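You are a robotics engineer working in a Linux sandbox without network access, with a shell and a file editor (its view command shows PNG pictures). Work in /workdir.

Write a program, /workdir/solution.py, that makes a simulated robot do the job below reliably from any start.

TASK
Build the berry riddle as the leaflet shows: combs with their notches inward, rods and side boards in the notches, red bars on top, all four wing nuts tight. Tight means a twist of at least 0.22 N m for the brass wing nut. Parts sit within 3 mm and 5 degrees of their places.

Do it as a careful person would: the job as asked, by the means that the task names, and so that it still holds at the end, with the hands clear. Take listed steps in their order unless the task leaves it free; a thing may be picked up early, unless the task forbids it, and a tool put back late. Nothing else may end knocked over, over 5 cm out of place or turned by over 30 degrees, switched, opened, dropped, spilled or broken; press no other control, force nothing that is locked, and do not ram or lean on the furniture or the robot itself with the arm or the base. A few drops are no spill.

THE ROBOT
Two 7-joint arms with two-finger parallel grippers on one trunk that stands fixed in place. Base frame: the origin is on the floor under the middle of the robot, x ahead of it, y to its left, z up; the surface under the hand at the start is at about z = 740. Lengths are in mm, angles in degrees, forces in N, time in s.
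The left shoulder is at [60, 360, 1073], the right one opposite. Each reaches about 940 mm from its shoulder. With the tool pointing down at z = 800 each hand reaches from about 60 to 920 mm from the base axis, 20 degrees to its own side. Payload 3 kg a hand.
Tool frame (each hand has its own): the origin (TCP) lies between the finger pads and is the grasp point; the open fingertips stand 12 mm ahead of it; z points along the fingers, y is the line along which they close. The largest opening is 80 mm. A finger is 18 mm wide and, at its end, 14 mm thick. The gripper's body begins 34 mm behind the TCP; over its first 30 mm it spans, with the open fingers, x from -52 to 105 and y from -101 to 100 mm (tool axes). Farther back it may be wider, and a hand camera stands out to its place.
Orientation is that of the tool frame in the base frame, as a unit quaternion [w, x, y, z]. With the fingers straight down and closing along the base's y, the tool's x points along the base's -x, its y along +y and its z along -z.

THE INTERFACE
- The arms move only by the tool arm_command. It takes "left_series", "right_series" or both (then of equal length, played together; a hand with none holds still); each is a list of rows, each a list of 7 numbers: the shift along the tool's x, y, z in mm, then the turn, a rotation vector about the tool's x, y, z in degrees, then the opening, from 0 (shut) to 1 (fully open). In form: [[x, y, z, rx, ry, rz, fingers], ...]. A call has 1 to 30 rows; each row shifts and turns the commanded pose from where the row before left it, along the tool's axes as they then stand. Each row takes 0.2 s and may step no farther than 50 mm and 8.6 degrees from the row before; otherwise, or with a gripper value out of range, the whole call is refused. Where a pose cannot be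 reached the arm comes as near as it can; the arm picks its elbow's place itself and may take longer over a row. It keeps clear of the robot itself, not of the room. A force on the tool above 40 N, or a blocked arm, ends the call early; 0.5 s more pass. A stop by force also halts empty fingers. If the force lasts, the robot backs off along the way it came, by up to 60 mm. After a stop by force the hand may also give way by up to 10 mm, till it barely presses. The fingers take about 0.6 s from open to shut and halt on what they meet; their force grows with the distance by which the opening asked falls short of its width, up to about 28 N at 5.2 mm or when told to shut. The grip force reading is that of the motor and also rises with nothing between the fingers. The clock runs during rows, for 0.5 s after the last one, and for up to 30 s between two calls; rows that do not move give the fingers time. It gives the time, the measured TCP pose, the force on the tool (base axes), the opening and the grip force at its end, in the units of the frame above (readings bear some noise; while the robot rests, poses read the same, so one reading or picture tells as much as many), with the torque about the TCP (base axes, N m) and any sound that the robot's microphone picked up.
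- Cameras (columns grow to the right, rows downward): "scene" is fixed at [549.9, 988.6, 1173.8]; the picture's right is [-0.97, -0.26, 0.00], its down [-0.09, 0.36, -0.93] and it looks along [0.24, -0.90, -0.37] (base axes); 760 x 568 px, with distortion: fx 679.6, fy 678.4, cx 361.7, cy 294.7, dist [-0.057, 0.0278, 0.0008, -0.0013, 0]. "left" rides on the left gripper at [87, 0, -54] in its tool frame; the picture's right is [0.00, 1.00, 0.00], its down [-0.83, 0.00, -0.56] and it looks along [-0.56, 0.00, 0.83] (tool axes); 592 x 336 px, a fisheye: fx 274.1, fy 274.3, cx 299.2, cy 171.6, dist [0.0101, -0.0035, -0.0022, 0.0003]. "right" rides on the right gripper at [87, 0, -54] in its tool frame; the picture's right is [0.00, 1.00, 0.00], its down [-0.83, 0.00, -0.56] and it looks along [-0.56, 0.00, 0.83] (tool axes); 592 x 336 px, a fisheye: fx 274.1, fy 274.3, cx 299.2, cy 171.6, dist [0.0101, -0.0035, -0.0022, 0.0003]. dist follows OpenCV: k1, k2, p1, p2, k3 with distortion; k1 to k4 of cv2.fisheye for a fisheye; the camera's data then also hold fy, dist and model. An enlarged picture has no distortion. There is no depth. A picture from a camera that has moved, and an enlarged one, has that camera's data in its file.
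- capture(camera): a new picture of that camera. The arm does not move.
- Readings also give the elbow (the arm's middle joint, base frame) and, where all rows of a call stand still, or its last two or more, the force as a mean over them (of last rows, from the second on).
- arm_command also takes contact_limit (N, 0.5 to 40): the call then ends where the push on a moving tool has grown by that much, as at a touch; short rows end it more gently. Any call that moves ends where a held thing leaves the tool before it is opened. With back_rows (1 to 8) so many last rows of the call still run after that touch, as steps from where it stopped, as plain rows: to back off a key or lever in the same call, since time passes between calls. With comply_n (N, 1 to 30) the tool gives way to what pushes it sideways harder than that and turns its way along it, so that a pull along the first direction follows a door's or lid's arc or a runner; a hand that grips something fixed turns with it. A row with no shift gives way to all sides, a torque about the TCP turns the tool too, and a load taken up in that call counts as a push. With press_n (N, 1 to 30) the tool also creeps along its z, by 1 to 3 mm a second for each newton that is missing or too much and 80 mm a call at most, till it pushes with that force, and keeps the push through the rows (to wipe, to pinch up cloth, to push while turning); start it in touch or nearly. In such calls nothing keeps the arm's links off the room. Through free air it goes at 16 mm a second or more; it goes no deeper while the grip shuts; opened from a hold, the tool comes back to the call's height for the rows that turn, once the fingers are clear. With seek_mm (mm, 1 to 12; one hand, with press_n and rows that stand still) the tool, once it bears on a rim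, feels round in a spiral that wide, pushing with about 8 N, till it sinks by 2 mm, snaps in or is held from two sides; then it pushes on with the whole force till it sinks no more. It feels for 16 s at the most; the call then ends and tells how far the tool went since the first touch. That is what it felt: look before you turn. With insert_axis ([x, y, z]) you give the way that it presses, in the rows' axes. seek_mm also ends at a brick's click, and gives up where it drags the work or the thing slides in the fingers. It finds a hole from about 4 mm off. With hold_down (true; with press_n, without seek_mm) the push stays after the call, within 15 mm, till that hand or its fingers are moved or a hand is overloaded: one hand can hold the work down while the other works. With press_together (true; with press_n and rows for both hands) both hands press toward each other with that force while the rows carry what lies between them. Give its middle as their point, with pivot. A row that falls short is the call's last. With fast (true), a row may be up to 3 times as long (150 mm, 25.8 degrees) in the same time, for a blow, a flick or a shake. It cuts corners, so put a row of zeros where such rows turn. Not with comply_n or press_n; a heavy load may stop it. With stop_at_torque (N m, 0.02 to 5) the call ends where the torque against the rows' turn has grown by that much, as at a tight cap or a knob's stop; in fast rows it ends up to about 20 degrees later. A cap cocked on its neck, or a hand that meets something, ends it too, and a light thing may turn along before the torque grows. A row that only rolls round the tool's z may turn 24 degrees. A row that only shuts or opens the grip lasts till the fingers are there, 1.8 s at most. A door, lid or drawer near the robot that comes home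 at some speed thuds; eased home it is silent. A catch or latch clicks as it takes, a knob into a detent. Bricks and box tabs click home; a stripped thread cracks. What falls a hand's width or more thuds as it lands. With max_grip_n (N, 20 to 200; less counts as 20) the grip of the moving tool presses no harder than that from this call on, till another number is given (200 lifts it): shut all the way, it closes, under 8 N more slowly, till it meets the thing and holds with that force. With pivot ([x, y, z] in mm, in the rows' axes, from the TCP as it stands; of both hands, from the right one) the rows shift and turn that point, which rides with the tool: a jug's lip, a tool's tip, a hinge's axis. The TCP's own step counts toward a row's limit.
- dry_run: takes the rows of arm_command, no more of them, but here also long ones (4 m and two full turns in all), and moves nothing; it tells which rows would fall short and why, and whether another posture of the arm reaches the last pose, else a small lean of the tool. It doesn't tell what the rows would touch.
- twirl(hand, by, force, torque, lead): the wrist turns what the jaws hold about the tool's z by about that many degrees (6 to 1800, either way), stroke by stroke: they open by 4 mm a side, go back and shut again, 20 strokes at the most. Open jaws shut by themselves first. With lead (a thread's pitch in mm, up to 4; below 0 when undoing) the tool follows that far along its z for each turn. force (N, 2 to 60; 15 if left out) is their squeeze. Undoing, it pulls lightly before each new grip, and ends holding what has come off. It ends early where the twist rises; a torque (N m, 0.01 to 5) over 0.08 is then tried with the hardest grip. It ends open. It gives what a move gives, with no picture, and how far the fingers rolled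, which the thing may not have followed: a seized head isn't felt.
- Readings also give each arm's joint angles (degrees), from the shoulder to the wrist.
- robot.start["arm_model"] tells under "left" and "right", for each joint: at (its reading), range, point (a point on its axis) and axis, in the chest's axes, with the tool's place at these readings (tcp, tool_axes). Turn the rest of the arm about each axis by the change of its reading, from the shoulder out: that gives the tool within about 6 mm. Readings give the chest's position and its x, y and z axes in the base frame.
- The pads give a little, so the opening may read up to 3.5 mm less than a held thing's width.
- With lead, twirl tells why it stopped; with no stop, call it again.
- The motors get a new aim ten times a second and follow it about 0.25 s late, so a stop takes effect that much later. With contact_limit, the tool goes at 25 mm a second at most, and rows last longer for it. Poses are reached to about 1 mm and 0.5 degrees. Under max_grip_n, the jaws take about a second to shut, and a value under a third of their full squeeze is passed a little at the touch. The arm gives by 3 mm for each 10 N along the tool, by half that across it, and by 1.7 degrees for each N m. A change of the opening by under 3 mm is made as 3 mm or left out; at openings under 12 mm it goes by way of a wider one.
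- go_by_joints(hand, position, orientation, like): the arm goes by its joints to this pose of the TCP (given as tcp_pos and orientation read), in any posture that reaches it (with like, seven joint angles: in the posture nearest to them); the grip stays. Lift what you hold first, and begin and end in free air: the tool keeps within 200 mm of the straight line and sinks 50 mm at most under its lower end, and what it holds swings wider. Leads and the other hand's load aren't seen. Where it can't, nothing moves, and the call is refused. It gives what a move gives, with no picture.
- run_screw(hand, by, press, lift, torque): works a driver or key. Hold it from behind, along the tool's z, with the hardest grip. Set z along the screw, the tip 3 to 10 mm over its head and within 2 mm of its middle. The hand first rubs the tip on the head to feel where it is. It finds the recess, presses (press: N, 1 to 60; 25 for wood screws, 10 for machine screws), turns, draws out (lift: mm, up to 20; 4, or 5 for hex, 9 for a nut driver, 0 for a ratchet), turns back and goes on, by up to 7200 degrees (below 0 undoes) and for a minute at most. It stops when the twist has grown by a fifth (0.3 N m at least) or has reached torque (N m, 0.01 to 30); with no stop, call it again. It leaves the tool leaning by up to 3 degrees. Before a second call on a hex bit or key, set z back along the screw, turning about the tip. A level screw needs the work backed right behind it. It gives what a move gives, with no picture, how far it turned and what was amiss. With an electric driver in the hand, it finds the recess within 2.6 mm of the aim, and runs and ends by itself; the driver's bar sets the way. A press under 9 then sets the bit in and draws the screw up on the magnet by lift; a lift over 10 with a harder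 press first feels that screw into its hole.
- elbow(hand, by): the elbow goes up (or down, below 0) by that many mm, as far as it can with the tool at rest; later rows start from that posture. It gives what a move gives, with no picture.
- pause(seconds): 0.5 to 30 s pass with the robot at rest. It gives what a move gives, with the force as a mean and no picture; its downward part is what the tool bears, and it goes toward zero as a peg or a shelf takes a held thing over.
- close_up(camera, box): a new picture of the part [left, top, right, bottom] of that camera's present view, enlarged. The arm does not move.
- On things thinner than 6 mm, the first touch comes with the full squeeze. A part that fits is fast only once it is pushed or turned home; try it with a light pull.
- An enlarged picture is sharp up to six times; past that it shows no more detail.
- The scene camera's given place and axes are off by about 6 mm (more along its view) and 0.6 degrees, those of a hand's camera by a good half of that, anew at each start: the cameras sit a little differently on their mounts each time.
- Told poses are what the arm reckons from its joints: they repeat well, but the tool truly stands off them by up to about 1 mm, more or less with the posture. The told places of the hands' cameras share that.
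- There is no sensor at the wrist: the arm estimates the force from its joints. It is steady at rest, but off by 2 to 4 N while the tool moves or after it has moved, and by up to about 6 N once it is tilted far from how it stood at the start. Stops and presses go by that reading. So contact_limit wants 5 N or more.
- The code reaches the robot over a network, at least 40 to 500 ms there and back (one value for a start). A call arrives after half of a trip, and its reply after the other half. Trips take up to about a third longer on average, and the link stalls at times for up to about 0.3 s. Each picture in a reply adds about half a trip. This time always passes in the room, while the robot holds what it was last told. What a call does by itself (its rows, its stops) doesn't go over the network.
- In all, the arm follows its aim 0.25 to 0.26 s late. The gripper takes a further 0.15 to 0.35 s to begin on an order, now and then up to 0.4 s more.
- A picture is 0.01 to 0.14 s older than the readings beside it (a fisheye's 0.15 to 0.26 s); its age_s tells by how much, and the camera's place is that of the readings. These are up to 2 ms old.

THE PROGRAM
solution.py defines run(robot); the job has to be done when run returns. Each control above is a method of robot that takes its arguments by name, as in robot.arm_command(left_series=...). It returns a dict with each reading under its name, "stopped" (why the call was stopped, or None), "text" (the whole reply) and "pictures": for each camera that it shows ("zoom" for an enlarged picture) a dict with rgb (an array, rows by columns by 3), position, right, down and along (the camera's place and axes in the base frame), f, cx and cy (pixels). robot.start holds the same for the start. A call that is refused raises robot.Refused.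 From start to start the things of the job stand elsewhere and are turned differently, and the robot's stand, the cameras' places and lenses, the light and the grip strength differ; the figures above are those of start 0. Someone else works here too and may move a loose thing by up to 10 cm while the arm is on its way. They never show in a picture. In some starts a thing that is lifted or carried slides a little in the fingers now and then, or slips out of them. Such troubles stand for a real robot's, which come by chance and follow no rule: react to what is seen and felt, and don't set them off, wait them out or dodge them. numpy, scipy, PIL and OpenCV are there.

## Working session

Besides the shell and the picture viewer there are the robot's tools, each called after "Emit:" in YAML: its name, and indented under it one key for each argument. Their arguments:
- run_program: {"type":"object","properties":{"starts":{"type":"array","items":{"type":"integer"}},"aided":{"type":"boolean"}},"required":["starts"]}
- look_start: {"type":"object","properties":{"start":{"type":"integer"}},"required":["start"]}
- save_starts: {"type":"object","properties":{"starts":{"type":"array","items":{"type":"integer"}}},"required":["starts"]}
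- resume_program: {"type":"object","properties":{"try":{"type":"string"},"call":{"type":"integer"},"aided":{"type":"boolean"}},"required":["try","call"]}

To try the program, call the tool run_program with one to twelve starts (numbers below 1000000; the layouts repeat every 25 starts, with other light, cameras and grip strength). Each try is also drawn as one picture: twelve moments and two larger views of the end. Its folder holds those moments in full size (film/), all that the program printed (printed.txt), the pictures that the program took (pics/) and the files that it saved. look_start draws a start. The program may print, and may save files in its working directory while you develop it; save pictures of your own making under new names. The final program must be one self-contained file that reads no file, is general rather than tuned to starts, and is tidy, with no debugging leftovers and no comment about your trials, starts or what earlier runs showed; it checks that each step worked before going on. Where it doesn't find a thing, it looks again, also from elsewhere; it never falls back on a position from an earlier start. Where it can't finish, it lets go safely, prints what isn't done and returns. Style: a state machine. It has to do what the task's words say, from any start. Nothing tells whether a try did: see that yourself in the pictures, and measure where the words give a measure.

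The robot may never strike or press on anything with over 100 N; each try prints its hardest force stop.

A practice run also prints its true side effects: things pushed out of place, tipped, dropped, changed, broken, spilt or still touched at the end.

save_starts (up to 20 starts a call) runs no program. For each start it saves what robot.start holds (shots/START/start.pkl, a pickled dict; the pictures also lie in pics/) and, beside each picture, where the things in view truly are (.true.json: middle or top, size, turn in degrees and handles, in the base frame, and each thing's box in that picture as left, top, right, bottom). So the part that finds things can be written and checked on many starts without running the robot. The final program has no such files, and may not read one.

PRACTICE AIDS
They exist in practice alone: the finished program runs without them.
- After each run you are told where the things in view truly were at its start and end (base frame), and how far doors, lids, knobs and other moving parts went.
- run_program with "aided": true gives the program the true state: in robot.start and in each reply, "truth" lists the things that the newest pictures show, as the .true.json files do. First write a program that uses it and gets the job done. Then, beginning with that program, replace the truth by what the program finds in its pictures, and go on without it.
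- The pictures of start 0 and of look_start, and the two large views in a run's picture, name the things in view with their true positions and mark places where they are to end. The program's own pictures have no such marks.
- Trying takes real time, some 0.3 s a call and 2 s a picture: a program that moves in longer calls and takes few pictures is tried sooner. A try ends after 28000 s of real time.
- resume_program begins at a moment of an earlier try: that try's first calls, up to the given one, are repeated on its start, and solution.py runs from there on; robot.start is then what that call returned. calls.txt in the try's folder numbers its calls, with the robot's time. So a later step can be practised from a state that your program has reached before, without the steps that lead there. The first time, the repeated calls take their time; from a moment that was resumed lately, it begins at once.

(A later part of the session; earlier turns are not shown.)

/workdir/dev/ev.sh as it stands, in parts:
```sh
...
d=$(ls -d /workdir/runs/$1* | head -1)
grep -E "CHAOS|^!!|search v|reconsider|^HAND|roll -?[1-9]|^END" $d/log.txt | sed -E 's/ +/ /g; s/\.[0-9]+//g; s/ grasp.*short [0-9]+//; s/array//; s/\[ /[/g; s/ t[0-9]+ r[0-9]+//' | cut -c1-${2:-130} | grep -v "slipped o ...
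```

Emit:
run_program:
  starts: [57,59,62,63,64,65,66,67,68,70]
  aided: true

```text
start 57: the program ran to its end; ended at 1460 s after 753 calls; force stops 0; side effects: none; picture: runs/032_start57/film.png
truly, at the start (base frame, mm): riddle base middle [846.0, -14.0, 785.0], turned -87.0 degrees; birch rod middle [773.0, 470.0, 746.0], turned 6.0 degrees; birch rod middle [770.0, 388.0, 758.0], turned 0.0 degrees; birch rod middle [770.0, 347.0, 758.0], turned 0.0 degrees; birch rod middle [770.0, 304.0, 758.0], turned 0.0 degrees; birch rod middle [781.0, 264.0, 758.0], turned 0.0 degrees; birch rod middle [770.0, 222.0, 758.0], turned 0.0 degrees; birch rod middle [770.0, 183.0, 758.0], turned 0.0 degrees; notched comb middle [814.0, -201.0, 750.0], turned -90.0 degrees; side board middle [607.0, -27.0, 759.0], turned -84.0 degrees; clamp bar middle [854.0, -302.0, 753.0], turned -89.0 degrees; notched comb middle [813.0, -255.0, 750.0], turned 91.0 degrees; side board middle [708.0, -32.0, 759.0], turned -92.0 degrees; clamp bar middle [845.0, -371.0, 753.0], turned -93.0 degrees; brass wing nut middle [678.0, -208.0, 750.0], turned -8.0 degrees; brass wing nut middle [673.0, -273.0, 750.0], turned 22.0 degrees
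truly, at the end (base frame, mm): riddle base middle [681.0, -2.0, 785.0], turned -90.0 degrees; birch rod middle [733.0, -2.0, 786.0], turned -90.0 degrees; birch rod middle [699.0, -2.0, 786.0], turned -90.0 degrees; birch rod middle [665.0, -1.0, 786.0], turned -90.0 degrees; birch rod middle [631.0, -1.0, 786.0], turned -90.0 degrees; birch rod middle [716.0, -2.0, 786.0], turned -90.0 degrees; birch rod middle [648.0, -1.0, 786.0], turned 90.0 degrees; birch rod middle [682.0, -2.0, 786.0], turned 90.0 degrees; notched comb middle [682.0, -120.0, 782.0], turned -90.0 degrees; side board middle [748.0, -1.0, 799.0], turned -90.0 degrees; clamp bar middle [682.0, 117.0, 805.0], turned -90.0 degrees; notched comb middle [682.0, 117.0, 782.0], turned 90.0 degrees; side board middle [616.0, -1.0, 799.0], turned -90.0 degrees; clamp bar middle [681.0, -120.0, 805.0], turned -90.0 degrees; brass wing nut middle [765.0, 116.0, 828.0], turned -54.0 degrees; brass wing nut middle [599.0, 117.0, 828.0], turned 21.0 degrees

start 59: the program ran to its end; ended at 1525 s after 763 calls; force stops 0; side effects: none; picture: runs/032_start59/film.png
truly, at the start (base frame, mm): riddle base middle [801.0, -12.0, 785.0], turned -87.0 degrees; birch rod middle [797.0, 475.0, 746.0], turned -2.0 degrees; birch rod middle [770.0, 388.0, 758.0], turned 0.0 degrees; birch rod middle [770.0, 347.0, 758.0], turned 0.0 degrees; birch rod middle [770.0, 304.0, 758.0], turned 0.0 degrees; birch rod middle [770.0, 263.0, 758.0], turned 0.0 degrees; birch rod middle [770.0, 222.0, 758.0], turned 0.0 degrees; birch rod middle [770.0, 183.0, 758.0], turned 0.0 degrees; notched comb middle [849.0, -183.0, 750.0], turned -85.0 degrees; side board middle [613.0, -117.0, 759.0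], turned -88.0 degrees; clamp bar middle [857.0, -295.0, 753.0], turned -84.0 degrees; notched comb middle [820.0, -241.0, 750.0], turned 90.0 degrees; side board middle [648.0, -26.0, 759.0], turned -91.0 degrees; clamp bar middle [807.0, -379.0, 753.0], turned -105.0 degrees; brass wing nut middle [657.0, -210.0, 750.0], turned -4.0 degrees; brass wing nut middle [676.0, -252.0, 750.0], turned -13.0 degrees
truly, at the end (base frame, mm): riddle base middle [680.0, -1.0, 785.0], turned -90.0 degrees; birch rod middle [730.0, -2.0, 786.0], turned -90.0 degrees; birch rod middle [696.0, -1.0, 786.0], turned -90.0 degrees; birch rod middle [662.0, -2.0, 786.0], turned -90.0 degrees; birch rod middle [628.0, -1.0, 786.0], turned -90.0 degrees; birch rod middle [713.0, -1.0, 786.0], turned -90.0 degrees; birch rod middle [645.0, -1.0, 786.0], turned 90.0 degrees; birch rod middle [679.0, -1.0, 786.0], turned 90.0 degrees; notched comb middle [679.0, -120.0, 782.0], turned -90.0 degrees; side board middle [613.0, -1.0, 799.0], turned -90.0 degrees; clamp bar middle [679.0, 118.0, 805.0], turned -90.0 degrees; notched comb middle [679.0, 118.0, 782.0], turned 90.0 degrees; side board middle [745.0, -1.0, 799.0], turned -90.0 degrees; clamp bar middle [679.0, -120.0, 805.0], turned -90.0 degrees; brass wing nut middle [763.0, 117.0, 828.0], turned -45.0 degrees; brass wing nut middle [763.0, -119.0, 828.0], turned -57.0 degrees

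start 62: the program ran to its end; ended at 2724 s after 1303 calls; force stops 0; side effects: none; picture: runs/032_start62/film.png
truly, at the start (base frame, mm): riddle base middle [809.0, -10.0, 785.0], turned -90.0 degrees; birch rod middle [821.0, 431.0, 756.0], turned -6.0 degrees; birch rod middle [770.0, 388.0, 758.0], turned 0.0 degrees; birch rod middle [770.0, 347.0, 758.0], turned 0.0 degrees; birch rod middle [770.0, 304.0, 758.0], turned 0.0 degrees; birch rod middle [770.0, 263.0, 758.0], turned 0.0 degrees; birch rod middle [770.0, 222.0, 758.0], turned 0.0 degrees; birch rod middle [770.0, 183.0, 758.0], turned 0.0 degrees; notched comb middle [798.0, -188.0, 750.0], turned -87.0 degrees; side board middle [620.0, 0.0, 759.0], turned -83.0 degrees; clamp bar middle [806.0, -294.0, 753.0], turned -87.0 degrees; notched comb middle [816.0, -242.0, 750.0], turned 91.0 degrees; side board middle [671.0, -42.0, 759.0], turned -88.0 degrees; clamp bar middle [861.0, -399.0, 753.0], turned -92.0 degrees; brass wing nut middle [611.0, -188.0, 750.0], turned -5.0 degrees; brass wing nut middle [640.0, -224.0, 750.0], turned -11.0 degrees
truly, at the end (base frame, mm): riddle base middle [678.0, -2.0, 785.0], turned -90.0 degrees; birch rod middle [712.0, -2.0, 786.0], turned -90.0 degrees; birch rod middle [728.0, -2.0, 786.0], turned -90.0 degrees; birch rod middle [694.0, -2.0, 786.0], turned -90.0 degrees; birch rod middle [661.0, -2.0, 786.0], turned -90.0 degrees; birch rod middle [627.0, -2.0, 786.0], turned -90.0 degrees; birch rod middle [678.0, -2.0, 786.0], turned 90.0 degrees; birch rod middle [644.0, -2.0, 786.0], turned 90.0 degrees; notched comb middle [678.0, -121.0, 782.0], turned -90.0 degrees; side board middle [612.0, -1.0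, 799.0], turned -90.0 degrees; clamp bar middle [678.0, -121.0, 805.0], turned -90.0 degrees; notched comb middle [678.0, 117.0, 782.0], turned 90.0 degrees; side board middle [744.0, -3.0, 799.0], turned -90.0 degrees; clamp bar middle [677.0, 117.0, 805.0], turned -90.0 degrees; brass wing nut middle [761.0, 116.0, 828.0], turned 70.0 degrees; brass wing nut middle [760.0, -120.0, 828.0], turned -104.0 degrees
PICK: the part has slipped out of the right hand
ENTER: the comb is not seen in the fingers
ENTER: the comb is not seen in the fingers
ENTER: the comb does not go into its seat
AIM: the comb is not seen in the fingers
ENTER: the comb is not seen in the fingers
ENTER: the comb is not seen in the fingers
PICK: the part has slipped out of the left hand
PICK: the right hand was stopped: it did not get where it was sent

start 63: the program ran to its end; ended at 1542 s after 819 calls; force stops 0; side effects: none; picture: runs/032_start63/film.png
truly, at the start (base frame, mm): riddle base middle [863.0, -18.0, 785.0], turned -87.0 degrees; birch rod middle [774.0, 472.0, 746.0], turned 3.0 degrees; birch rod middle [762.0, 387.0, 758.0], turned 0.0 degrees; birch rod middle [770.0, 347.0, 758.0], turned 0.0 degrees; birch rod middle [770.0, 304.0, 758.0], turned 0.0 degrees; birch rod middle [770.0, 263.0, 758.0], turned 0.0 degrees; birch rod middle [770.0, 222.0, 758.0], turned 0.0 degrees; birch rod middle [839.0, 148.0, 746.0], turned -3.0 degrees; notched comb middle [839.0, -195.0, 750.0], turned -89.0 degrees; side board middle [617.0, 37.0, 759.0], turned -79.0 degrees; clamp bar middle [841.0, -289.0, 753.0], turned -87.0 degrees; notched comb middle [832.0, -238.0, 750.0], turned 90.0 degrees; side board middle [706.0, -15.0, 759.0], turned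 -98.0 degrees; clamp bar middle [804.0, -368.0, 753.0], turned -106.0 degrees; brass wing nut middle [628.0, -139.0, 750.0], turned 0.0 degrees; brass wing nut middle [698.0, -181.0, 750.0], turned 10.0 degrees
truly, at the end (base frame, mm): riddle base middle [680.0, 0.0, 785.0], turned -90.0 degrees; birch rod middle [730.0, -1.0, 786.0], turned -90.0 degrees; birch rod middle [696.0, -1.0, 786.0], turned -90.0 degrees; birch rod middle [662.0, -1.0, 786.0], turned -90.0 degrees; birch rod middle [628.0, -1.0, 786.0], turned -90.0 degrees; birch rod middle [713.0, -1.0, 786.0], turned -90.0 degrees; birch rod middle [679.0, -1.0, 786.0], turned 90.0 degrees; birch rod middle [645.0, -1.0, 786.0], turned -90.0 degrees; notched comb middle [678.0, -119.0, 782.0], turned -90.0 degrees; side board middle [613.0, -1.0, 799.0], turned -90.0 degrees; clamp bar middle [681.0, 118.0, 805.0], turned -90.0 degrees; notched comb middle [680.0, 119.0, 782.0], turned 90.0 degrees; side board middle [745.0, 0.0, 799.0], turned -90.0 degrees; clamp bar middle [679.0, -119.0, 805.0], turned -90.0 degrees; brass wing nut middle [763.0, -119.0, 828.0], turned -72.0 degrees; brass wing nut middle [763.0, 117.0, 828.0], turned -43.0 degrees
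PICK: the nut is not where it was
PICK: the part has slipped out of the left hand
PICK: the right hand was stopped: stopped in row 11 (right hand): the force on the tool changed by as much as was asked; the commanded pose now lies on the row's line, as far along as the tool got

start 64: the program ran to its end; ended at 1381 s after 742 calls; force stops 0; side effects: none; picture: runs/032_start64/film.png
truly, at the start (base frame, mm): riddle base middle [845.0, -7.0, 785.0], turned -100.0 degrees; birch rod middle [783.0, 467.0, 746.0], turned -5.0 degrees; birch rod middle [770.0, 388.0, 758.0], turned 0.0 degrees; birch rod middle [770.0, 347.0, 758.0], turned 0.0 degrees; birch rod middle [770.0, 304.0, 758.0], turned 0.0 degrees; birch rod middle [770.0, 263.0, 758.0], turned 0.0 degrees; birch rod middle [770.0, 222.0, 758.0], turned 0.0 degrees; birch rod middle [770.0, 183.0, 758.0], turned 0.0 degrees; notched comb middle [798.0, -190.0, 750.0], turned -85.0 degrees; side board middle [613.0, -56.0, 759.0], turned -88.0 degrees; clamp bar middle [815.0, -295.0, 753.0], turned -84.0 degrees; notched comb middle [820.0, -241.0, 750.0], turned 90.0 degrees; side board middle [667.0, -48.0, 759.0], turned -95.0 degrees; clamp bar middle [832.0, -380.0, 753.0], turned -72.0 degrees; brass wing nut middle [647.0, -218.0, 750.0], turned -10.0 degrees; brass wing nut middle [621.0, -279.0, 750.0], turned -12.0 degrees
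truly, at the end (base frame, mm): riddle base middle [683.0, 0.0, 785.0], turned -91.0 degrees; birch rod middle [734.0, 0.0, 786.0], turned -91.0 degrees; birch rod middle [699.0, 1.0, 786.0], turned -91.0 degrees; birch rod middle [666.0, 1.0, 786.0], turned -91.0 degrees; birch rod middle [631.0, 2.0, 786.0], turned -91.0 degrees; birch rod middle [716.0, 0.0, 786.0], turned -91.0 degrees; birch rod middle [683.0, 0.0, 786.0], turned -91.0 degrees; birch rod middle [649.0, 1.0, 786.0], turned 89.0 degrees; notched comb middle [681.0, -118.0, 782.0], turned -91.0 degrees; side board middle [748.0, -1.0, 799.0], turned -91.0 degrees; clamp bar middle [680.0, -118.0, 805.0], turned -91.0 degrees; notched comb middle [684.0, 120.0, 782.0], turned 89.0 degrees; side board middle [617.0, 2.0, 799.0], turned -91.0 degrees; clamp bar middle [684.0, 119.0, 805.0], turned -91.0 degrees; brass wing nut middle [768.0, 117.0, 828.0], turned -37.0 degrees; brass wing nut middle [763.0, -119.0, 828.0], turned -36.0 degrees

start 65: the program ran to its end; ended at 1412 s after 710 calls; force stops 0; side effects: none; picture: runs/032_start65/film.png
truly, at the start (base frame, mm): riddle base middle [811.0, -24.0, 785.0], turned -92.0 degrees; birch rod middle [724.0, 467.0, 746.0], turned 14.0 degrees; birch rod middle [770.0, 388.0, 758.0], turned 0.0 degrees; birch rod middle [770.0, 347.0, 758.0], turned 0.0 degrees; birch rod middle [770.0, 304.0, 758.0], turned 0.0 degrees; birch rod middle [770.0, 263.0, 758.0], turned 0.0 degrees; birch rod middle [770.0, 222.0, 758.0], turned 0.0 degrees; birch rod middle [770.0, 183.0, 758.0], turned 0.0 degrees; notched comb middle [820.0, -185.0, 750.0], turned -90.0 degrees; side board middle [652.0, 1.0, 759.0], turned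 -89.0 degrees; clamp bar middle [815.0, -287.0, 753.0], turned -88.0 degrees; notched comb middle [809.0, -231.0, 750.0], turned 89.0 degrees; side board middle [680.0, -28.0, 759.0], turned -89.0 degrees; clamp bar middle [818.0, -383.0, 753.0], turned -64.0 degrees; brass wing nut middle [620.0, -158.0, 750.0], turned 18.0 degrees; brass wing nut middle [667.0, -275.0, 750.0], turned 5.0 degrees
truly, at the end (base frame, mm): riddle base middle [681.0, -2.0, 785.0], turned -90.0 degrees; birch rod middle [715.0, -4.0, 786.0], turned 90.0 degrees; birch rod middle [731.0, -3.0, 786.0], turned -90.0 degrees; birch rod middle [697.0, -3.0, 786.0], turned -90.0 degrees; birch rod middle [664.0, -3.0, 786.0], turned -90.0 degrees; birch rod middle [629.0, -2.0, 786.0], turned -90.0 degrees; birch rod middle [680.0, -3.0, 786.0], turned -90.0 degrees; birch rod middle [646.0, -3.0, 786.0], turned -90.0 degrees; notched comb middle [680.0, -121.0, 782.0], turned -90.0 degrees; side board middle [614.0, -2.0, 799.0], turned -90.0 degrees; clamp bar middle [680.0, -121.0, 805.0], turned -90.0 degrees; notched comb middle [681.0, 117.0, 782.0], turned 90.0 degrees; side board middle [746.0, -3.0, 799.0], turned -90.0 degrees; clamp bar middle [680.0, 117.0, 805.0], turned 90.0 degrees; brass wing nut middle [623.0, -154.0, 750.0], turned -13.0 degrees; brass wing nut middle [763.0, -121.0, 828.0], turned -20.0 degrees
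APPROACH: the part has slipped out of the right hand
no way is found to fetch the next part
no way is found to fetch the next part
no way is found to fetch the next part
no way is found to fetch the next part
no way is found to fetch the next part
Not done: a nut is not in its place.

start 66: the program ran to its end; ended at 1387 s after 797 calls; force stops 0; side effects: none; picture: runs/032_start66/film.png
truly, at the start (base frame, mm): riddle base middle [812.0, 3.0, 785.0], turned -90.0 degrees; birch rod middle [785.0, 475.0, 746.0], turned 6.0 degrees; birch rod middle [770.0, 388.0, 758.0], turned 0.0 degrees; birch rod middle [770.0, 347.0, 758.0], turned 0.0 degrees; birch rod middle [770.0, 304.0, 758.0], turned 0.0 degrees; birch rod middle [770.0, 263.0, 758.0], turned 0.0 degrees; birch rod middle [770.0, 222.0, 758.0], turned 0.0 degrees; birch rod middle [770.0, 183.0, 758.0], turned 0.0 degrees; notched comb middle [809.0, -175.0, 750.0], turned -79.0 degrees; side board middle [591.0, -46.0, 759.0], turned -90.0 degrees; clamp bar middle [842.0, -311.0, 753.0], turned -89.0 degrees; notched comb middle [797.0, -249.0, 750.0], turned 80.0 degrees; side board middle [660.0, 18.0, 759.0], turned -100.0 degrees; clamp bar middle [799.0, -359.0, 753.0], turned -87.0 degrees; brass wing nut middle [672.0, -183.0, 750.0], turned 12.0 degrees; brass wing nut middle [617.0, -234.0, 750.0], turned -21.0 degrees
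truly, at the end (base frame, mm): riddle base middle [681.0, 2.0, 785.0], turned -90.0 degrees; birch rod middle [699.0, 2.0, 786.0], turned -90.0 degrees; birch rod middle [733.0, 3.0, 786.0], turned -90.0 degrees; birch rod middle [665.0, 1.0, 786.0], turned -90.0 degrees; birch rod middle [631.0, 2.0, 786.0], turned -90.0 degrees; birch rod middle [716.0, 2.0, 786.0], turned -90.0 degrees; birch rod middle [648.0, 1.0, 786.0], turned 90.0 degrees; birch rod middle [682.0, 2.0, 786.0], turned 90.0 degrees; notched comb middle [682.0, -116.0, 782.0], turned -90.0 degrees; side board middle [747.0, 2.0, 799.0], turned -90.0 degrees; clamp bar middle [680.0, 121.0, 805.0], turned -90.0 degrees; notched comb middle [681.0, 120.0, 782.0], turned 91.0 degrees; side board middle [616.0, 1.0, 799.0], turned -90.0 degrees; clamp bar middle [683.0, -117.0, 805.0], turned -90.0 degrees; brass wing nut middle [764.0, 121.0, 828.0], turned -23.0 degrees; brass wing nut middle [765.0, -115.0, 828.0], turned -32.0 degrees

start 67: the program ran to its end; ended at 1694 s after 921 calls; force stops 0; side effects: none; picture: runs/032_start67/film.png
truly, at the start (base frame, mm): riddle base middle [809.0, -3.0, 785.0], turned -84.0 degrees; birch rod middle [886.0, 466.0, 746.0], turned -12.0 degrees; birch rod middle [770.0, 388.0, 758.0], turned 0.0 degrees; birch rod middle [770.0, 347.0, 758.0], turned 0.0 degrees; birch rod middle [774.0, 305.0, 758.0], turned 1.0 degrees; birch rod middle [770.0, 263.0, 758.0], turned 0.0 degrees; birch rod middle [770.0, 222.0, 758.0], turned 0.0 degrees; birch rod middle [770.0, 183.0, 758.0], turned 0.0 degrees; notched comb middle [842.0, -197.0, 750.0], turned -89.0 degrees; side board middle [635.0, -19.0, 759.0], turned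 -88.0 degrees; clamp bar middle [862.0, -291.0, 753.0], turned -86.0 degrees; notched comb middle [820.0, -241.0, 750.0], turned 90.0 degrees; side board middle [670.0, 13.0, 759.0], turned -93.0 degrees; clamp bar middle [853.0, -394.0, 753.0], turned -76.0 degrees; brass wing nut middle [666.0, -208.0, 750.0], turned -13.0 degrees; brass wing nut middle [722.0, -343.0, 750.0], turned 20.0 degrees
truly, at the end (base frame, mm): riddle base middle [683.0, -4.0, 785.0], turned -90.0 degrees; birch rod middle [649.0, -4.0, 786.0], turned -90.0 degrees; birch rod middle [734.0, -5.0, 786.0], turned -90.0 degrees; birch rod middle [700.0, -5.0, 786.0], turned -90.0 degrees; birch rod middle [666.0, -5.0, 786.0], turned -90.0 degrees; birch rod middle [632.0, -5.0, 786.0], turned -90.0 degrees; birch rod middle [683.0, -5.0, 786.0], turned 90.0 degrees; birch rod middle [717.0, -5.0, 786.0], turned 90.0 degrees; notched comb middle [683.0, -123.0, 782.0], turned -90.0 degrees; side board middle [749.0, -6.0, 799.0], turned -90.0 degrees; clamp bar middle [684.0, 115.0, 805.0], turned -90.0 degrees; notched comb middle [684.0, 115.0, 782.0], turned 90.0 degrees; side board middle [618.0, -3.0, 799.0], turned -90.0 degrees; clamp bar middle [682.0, -123.0, 805.0], turned -90.0 degrees; brass wing nut middle [766.0, 114.0, 828.0], turned -52.0 degrees; brass wing nut middle [600.0, 115.0, 828.0], turned 23.0 degrees

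start 68: the program ran to its end; ended at 1572 s after 774 calls; force stops 0; side effects: none; picture: runs/032_start68/film.png
truly, at the start (base frame, mm): riddle base middle [849.0, 1.0, 785.0], turned -83.0 degrees; birch rod middle [802.0, 479.0, 746.0], turned 4.0 degrees; birch rod middle [770.0, 388.0, 758.0], turned 0.0 degrees; birch rod middle [770.0, 347.0, 758.0], turned 0.0 degrees; birch rod middle [770.0, 304.0, 758.0], turned 0.0 degrees; birch rod middle [770.0, 263.0, 758.0], turned 0.0 degrees; birch rod middle [785.0, 223.0, 758.0], turned 0.0 degrees; birch rod middle [770.0, 183.0, 758.0], turned 0.0 degrees; notched comb middle [796.0, -176.0, 750.0], turned -90.0 degrees; side board middle [620.0, 22.0, 759.0], turned -81.0 degrees; clamp bar middle [844.0, -312.0, 753.0], turned -90.0 degrees; notched comb middle [881.0, -262.0, 750.0], turned 84.0 degrees; side board middle [674.0, 20.0, 759.0], turned -93.0 degrees; clamp bar middle [827.0, -375.0, 753.0], turned -86.0 degrees; brass wing nut middle [730.0, -237.0, 750.0], turned -28.0 degrees; brass wing nut middle [643.0, -257.0, 750.0], turned -14.0 degrees
truly, at the end (base frame, mm): riddle base middle [681.0, -1.0, 785.0], turned -90.0 degrees; birch rod middle [665.0, -1.0, 786.0], turned -90.0 degrees; birch rod middle [733.0, 0.0, 786.0], turned -90.0 degrees; birch rod middle [699.0, -1.0, 786.0], turned -90.0 degrees; birch rod middle [631.0, 0.0, 786.0], turned -90.0 degrees; birch rod middle [716.0, -1.0, 786.0], turned -90.0 degrees; birch rod middle [648.0, -1.0, 786.0], turned 90.0 degrees; birch rod middle [682.0, -1.0, 786.0], turned 90.0 degrees; notched comb middle [682.0, -119.0, 782.0], turned -90.0 degrees; side board middle [748.0, -1.0, 799.0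], turned -90.0 degrees; clamp bar middle [683.0, 118.0, 805.0], turned -90.0 degrees; notched comb middle [683.0, 119.0, 782.0], turned 90.0 degrees; side board middle [616.0, 0.0, 799.0], turned -90.0 degrees; clamp bar middle [681.0, -119.0, 805.0], turned -90.0 degrees; brass wing nut middle [765.0, 117.0, 828.0], turned 135.0 degrees; brass wing nut middle [764.0, -119.0, 828.0], turned -49.0 degrees
PICK: the comb is not where it was

start 70: the program ran to its end; ended at 1602 s after 788 calls; force stops 0; side effects: none; picture: runs/032_start70/film.png
truly, at the start (base frame, mm): riddle base middle [825.0, -9.0, 785.0], turned -81.0 degrees; birch rod middle [710.0, 468.0, 746.0], turned 22.0 degrees; birch rod middle [770.0, 388.0, 758.0], turned 0.0 degrees; birch rod middle [770.0, 347.0, 758.0], turned 0.0 degrees; birch rod middle [770.0, 304.0, 758.0], turned 0.0 degrees; birch rod middle [770.0, 263.0, 758.0], turned 0.0 degrees; birch rod middle [770.0, 222.0, 758.0], turned 0.0 degrees; birch rod middle [770.0, 183.0, 758.0], turned 0.0 degrees; notched comb middle [824.0, -187.0, 750.0], turned -93.0 degrees; side board middle [644.0, -19.0, 759.0], turned -86.0 degrees; clamp bar middle [822.0, -298.0, 753.0], turned -95.0 degrees; notched comb middle [806.0, -233.0, 750.0], turned 92.0 degrees; side board middle [678.0, -30.0, 759.0], turned -90.0 degrees; clamp bar middle [829.0, -398.0, 753.0], turned -98.0 degrees; brass wing nut middle [643.0, -192.0, 750.0], turned 6.0 degrees; brass wing nut middle [649.0, -237.0, 750.0], turned -21.0 degrees
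truly, at the end (base frame, mm): riddle base middle [680.0, -1.0, 785.0], turned -90.0 degrees; birch rod middle [680.0, -1.0, 786.0], turned 89.0 degrees; birch rod middle [730.0, -1.0, 786.0], turned -91.0 degrees; birch rod middle [696.0, -1.0, 786.0], turned -91.0 degrees; birch rod middle [662.0, -1.0, 786.0], turned -91.0 degrees; birch rod middle [629.0, -1.0, 786.0], turned -91.0 degrees; birch rod middle [645.0, -1.0, 786.0], turned 89.0 degrees; birch rod middle [714.0, -1.0, 786.0], turned 89.0 degrees; notched comb middle [678.0, -120.0, 782.0], turned -90.0 degrees; side board middle [614.0, 0.0, 799.0], turned -91.0 degrees; clamp bar middle [678.0, -120.0, 805.0], turned -90.0 degrees; notched comb middle [681.0, 118.0, 782.0], turned 90.0 degrees; side board middle [746.0, -2.0, 799.0], turned -91.0 degrees; clamp bar middle [680.0, 117.0, 805.0], turned -91.0 degrees; brass wing nut middle [763.0, 117.0, 828.0], turned -159.0 degrees; brass wing nut middle [762.0, -119.0, 828.0], turned -77.0 degrees
PICK: the comb is not where it was
PICK: the left hand was stopped: stopped in row 10 (left hand): the force on the tool changed by as much as was asked; the commanded pose now lies on the row's line, as far along as the tool got
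```

```bash
cd /workdir
awk '/^TIGHT/{n++} n>=1' runs/032_start65/log.txt | grep -E "^(PICK|!!|    search|    found)" | sed -E 's/ +/ /g; s/\.[0-9]+//g; s/ t[0-9]+ r[0-9]+//; s/\[ /[/g' | cut -c1-130 | uniq -c | head -12; grep -E "^PICK" runs/032_start65/log.txt | grep nut | head -3 | cut -c1-130
echo ---62; awk '/^PICK/{n++} n>=3' runs/032_start62/log.txt | grep -vE "refine v|found" | sed -E 's/ +/ /g; s/(\.[0-9])[0-9]+/\1/g; s/\[ /[/g' | cut -c1-150 | awk '/not seen/{k++} k<1' | tail -42
```

```text
      1 PICK c508 right nut at [671 -422 740. 158 0. ] to [598 116 818. -150 0. ] grasp [0. 0. 13] gap 28 short 0 roll 0
      1 PICK c578 right nut at [666 -274 740. 5 0. ] to [763 -120 818 29 0. ] grasp [0. 0. 13] gap 28 short 0 roll 0
      1 !! no way is found to fetch the next part
      1  found 1 nut 622 -154 740 y-13 t0
      1 !! no way is found to fetch the next part
      1  found 1 nut 622 -153 740 y-13 t0
      1 !! no way is found to fetch the next part
      1  found 1 nut 622 -154 740 y-13 t0
      1 !! no way is found to fetch the next part
      1  found 1 nut 622 -154 740 y-13 t0
      1 !! no way is found to fetch the next part
      1 !! Not done: a nut is not in its place.
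PICK c437 t804 r742 right nut at [ 610.22 -250.3   740.     12.5     0.  ] to [ 597.47 -119.3   818.07   29.77    0.  ] grasp [ 0.
PICK c508 t960 r882 right nut at [ 671.02 -422.88  740.    158.37    0.  ] to [ 598.67  116.89  818.   -150.25    0.  ] grasp [ 0.
PICK c578 t1123 r1074 right nut at [ 666.31 -274.97  740.      5.12    0.  ] to [ 763.3  -120.04  818.01   29.7     0.  ] grasp [ 
---62
ENTER c203 t460 r490
 stop c204 stopped in row 5 (right hand): the force on the tool changed by as much as was asked; the commanded pose now lies on the row's line, as far
 sink 14.0 [-0.5 0.1 -10.0 -0. 0.1 -0.3] F [0.6 -0.4 0.9]
 fit v68 comb s0.5 n105 [-0.0 -0.0 -0.5 -0.1 -0.5 0.0]
 fit v68 comb s0.3 n73 [4.3 -0.7 2.6 0.2 1.8 -0.2]
 fit v68 comb s0.2 n69 [4.4 -0.4 1.9 0.0 -1.6 0.0]
 fit v68 comb s0.2 n73 [-4.0 -1.0 -3.7 0.2 4.7 -0.0]
 fit v68 comb s0.5 n105 [-0.0 -0.0 -0.5 -0.1 -0.5 0.0]
APPROACH c206 t464 r495
 fit v69 riddle s0.9 n419 [0.2 0.5 0.2 0.1 -0.0 0.0]
AIM c208 t466 r498
 fit v70 comb s0.4 n104 [-0.0 0.0 -0.0 0.0 0.0 -0.0]
 fit v70 comb s0.3 n76 [5.3 -0.7 3.5 0.2 2.0 -0.2]
 fit v70 comb s0.2 n72 [5.0 -0.6 3.4 0.3 -3.7 -0.0]
 fit v70 comb s0.1 n54 [4.1 -0.8 2.7 0.0 -3.0 0.3 ]
 fit v70 comb s0.4 n101 [-0.0 0.0 -0.0 0.0 0.0 -0.0]
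 fit v70 stud s0.1 n6 [0.2 -0. -0. 0. 0. 0. ]
 align [0.0 -0.0 0.1 0.2 -0.1 0.4] -> [0.0 -0.0 0.1 0.2 -0.1 0.4] 0
ENTER c211 t472 r503
 stop c212 stopped in row 5 (right hand): the force on the tool changed by as much as was asked; the commanded pose now lies on the row's line, as far
 sink 14.0 [0.2 0.0 -10.7 0.2 -0.0 0.4 ] F [-0.8 -2.7 -0.6]
 fit v71 comb s0.4 n98 [0.0 -0.0 -0.0 -0.0 -0.0 0.0]
 fit v71 comb s0.3 n69 [5.4 -0.7 3.6 0.2 1.9 -0.1]
 fit v71 comb s0.2 n72 [5.3 -0.7 3.5 0.1 -3.9 -0.0]
 fit v71 comb s0.1 n54 [4.2 -0.9 2.7 0.1 -3.1 0.3]
 fit v71 comb s0.4 n98 [0.0 -0.0 -0.0 -0.0 -0.0 0.0]
AIM c214 t477 r507
 fit v72 comb s0.4 n105 [0.0 0.0 0.0 -0.0 0. -0.0]
 fit v72 comb s0.3 n72 [5.3 -0.6 3.6 0.3 2.0 -0.2]
 fit v72 comb s0.2 n76 [5.1 -0.4 3.4 0.3 -3.8 -0.1]
 fit v72 comb s0.1 n55 [3.9 -0.8 2.6 0.4 -2.9 -0.1]
 fit v72 comb s0.4 n105 [0.0 0.0 0.0 -0.0 0. -0.0]
 fit v72 stud s0.1 n7 [0.3 -0. -0. 0. 0. 0. ]
 align [-0.5 -0.8 0.0 -0.0 0.3 -0.1] -> [0.4 0.0 0.0 -0.0 0.3 -0.1] 1
ENTER c218 t483 r512
 stop c219 stopped in row 5 (right hand): the force on the tool changed by as much as was asked; the commanded pose now lies on the row's line, as far
 sink 14.0 [-0.2 -0.9 -10.2 -0.0 0.3 -0.2] F [0.3 -2.1 -0.7]
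 fit v73 comb s0.4 n93 [0.1 -0.0 0.2 0.0 0.0 0.0]
 fit v73 comb s0.3 n68 [5.3 -0.6 3.5 0.3 2. -0.1]
 fit v73 comb s0.2 n74 [5.1 -0.6 3.4 0.3 -3.8 -0.0]
 fit v73 comb s0.1 n54 [3.9 -0.9 2.6 0.4 -3.0 -0.0]
 fit v73 comb s0.4 n93 [0.0 -0.0 0.1 0.0 0.0 0.0]
```

```bash
cd /workdir && wc -l src/*.py && ls runs | tail -20
```

```text
    16 src/00_head.py
   131 src/10_geometry.py
   214 src/20_shapes.py
   242 src/30_vision.py
   273 src/40_survey.py
   112 src/45_search.py
   217 src/50_arm.py
   426 src/60_plan.py
   639 src/70_states.py
  2270 total
029_start53
029_start54
029_start55
030_start15
031_start56
031_start57
031_start58
031_start59
031_start60
031_start61
032_start57
032_start59
032_start62
032_start63
032_start64
032_start65
032_start66
032_start67
032_start68
032_start70
```

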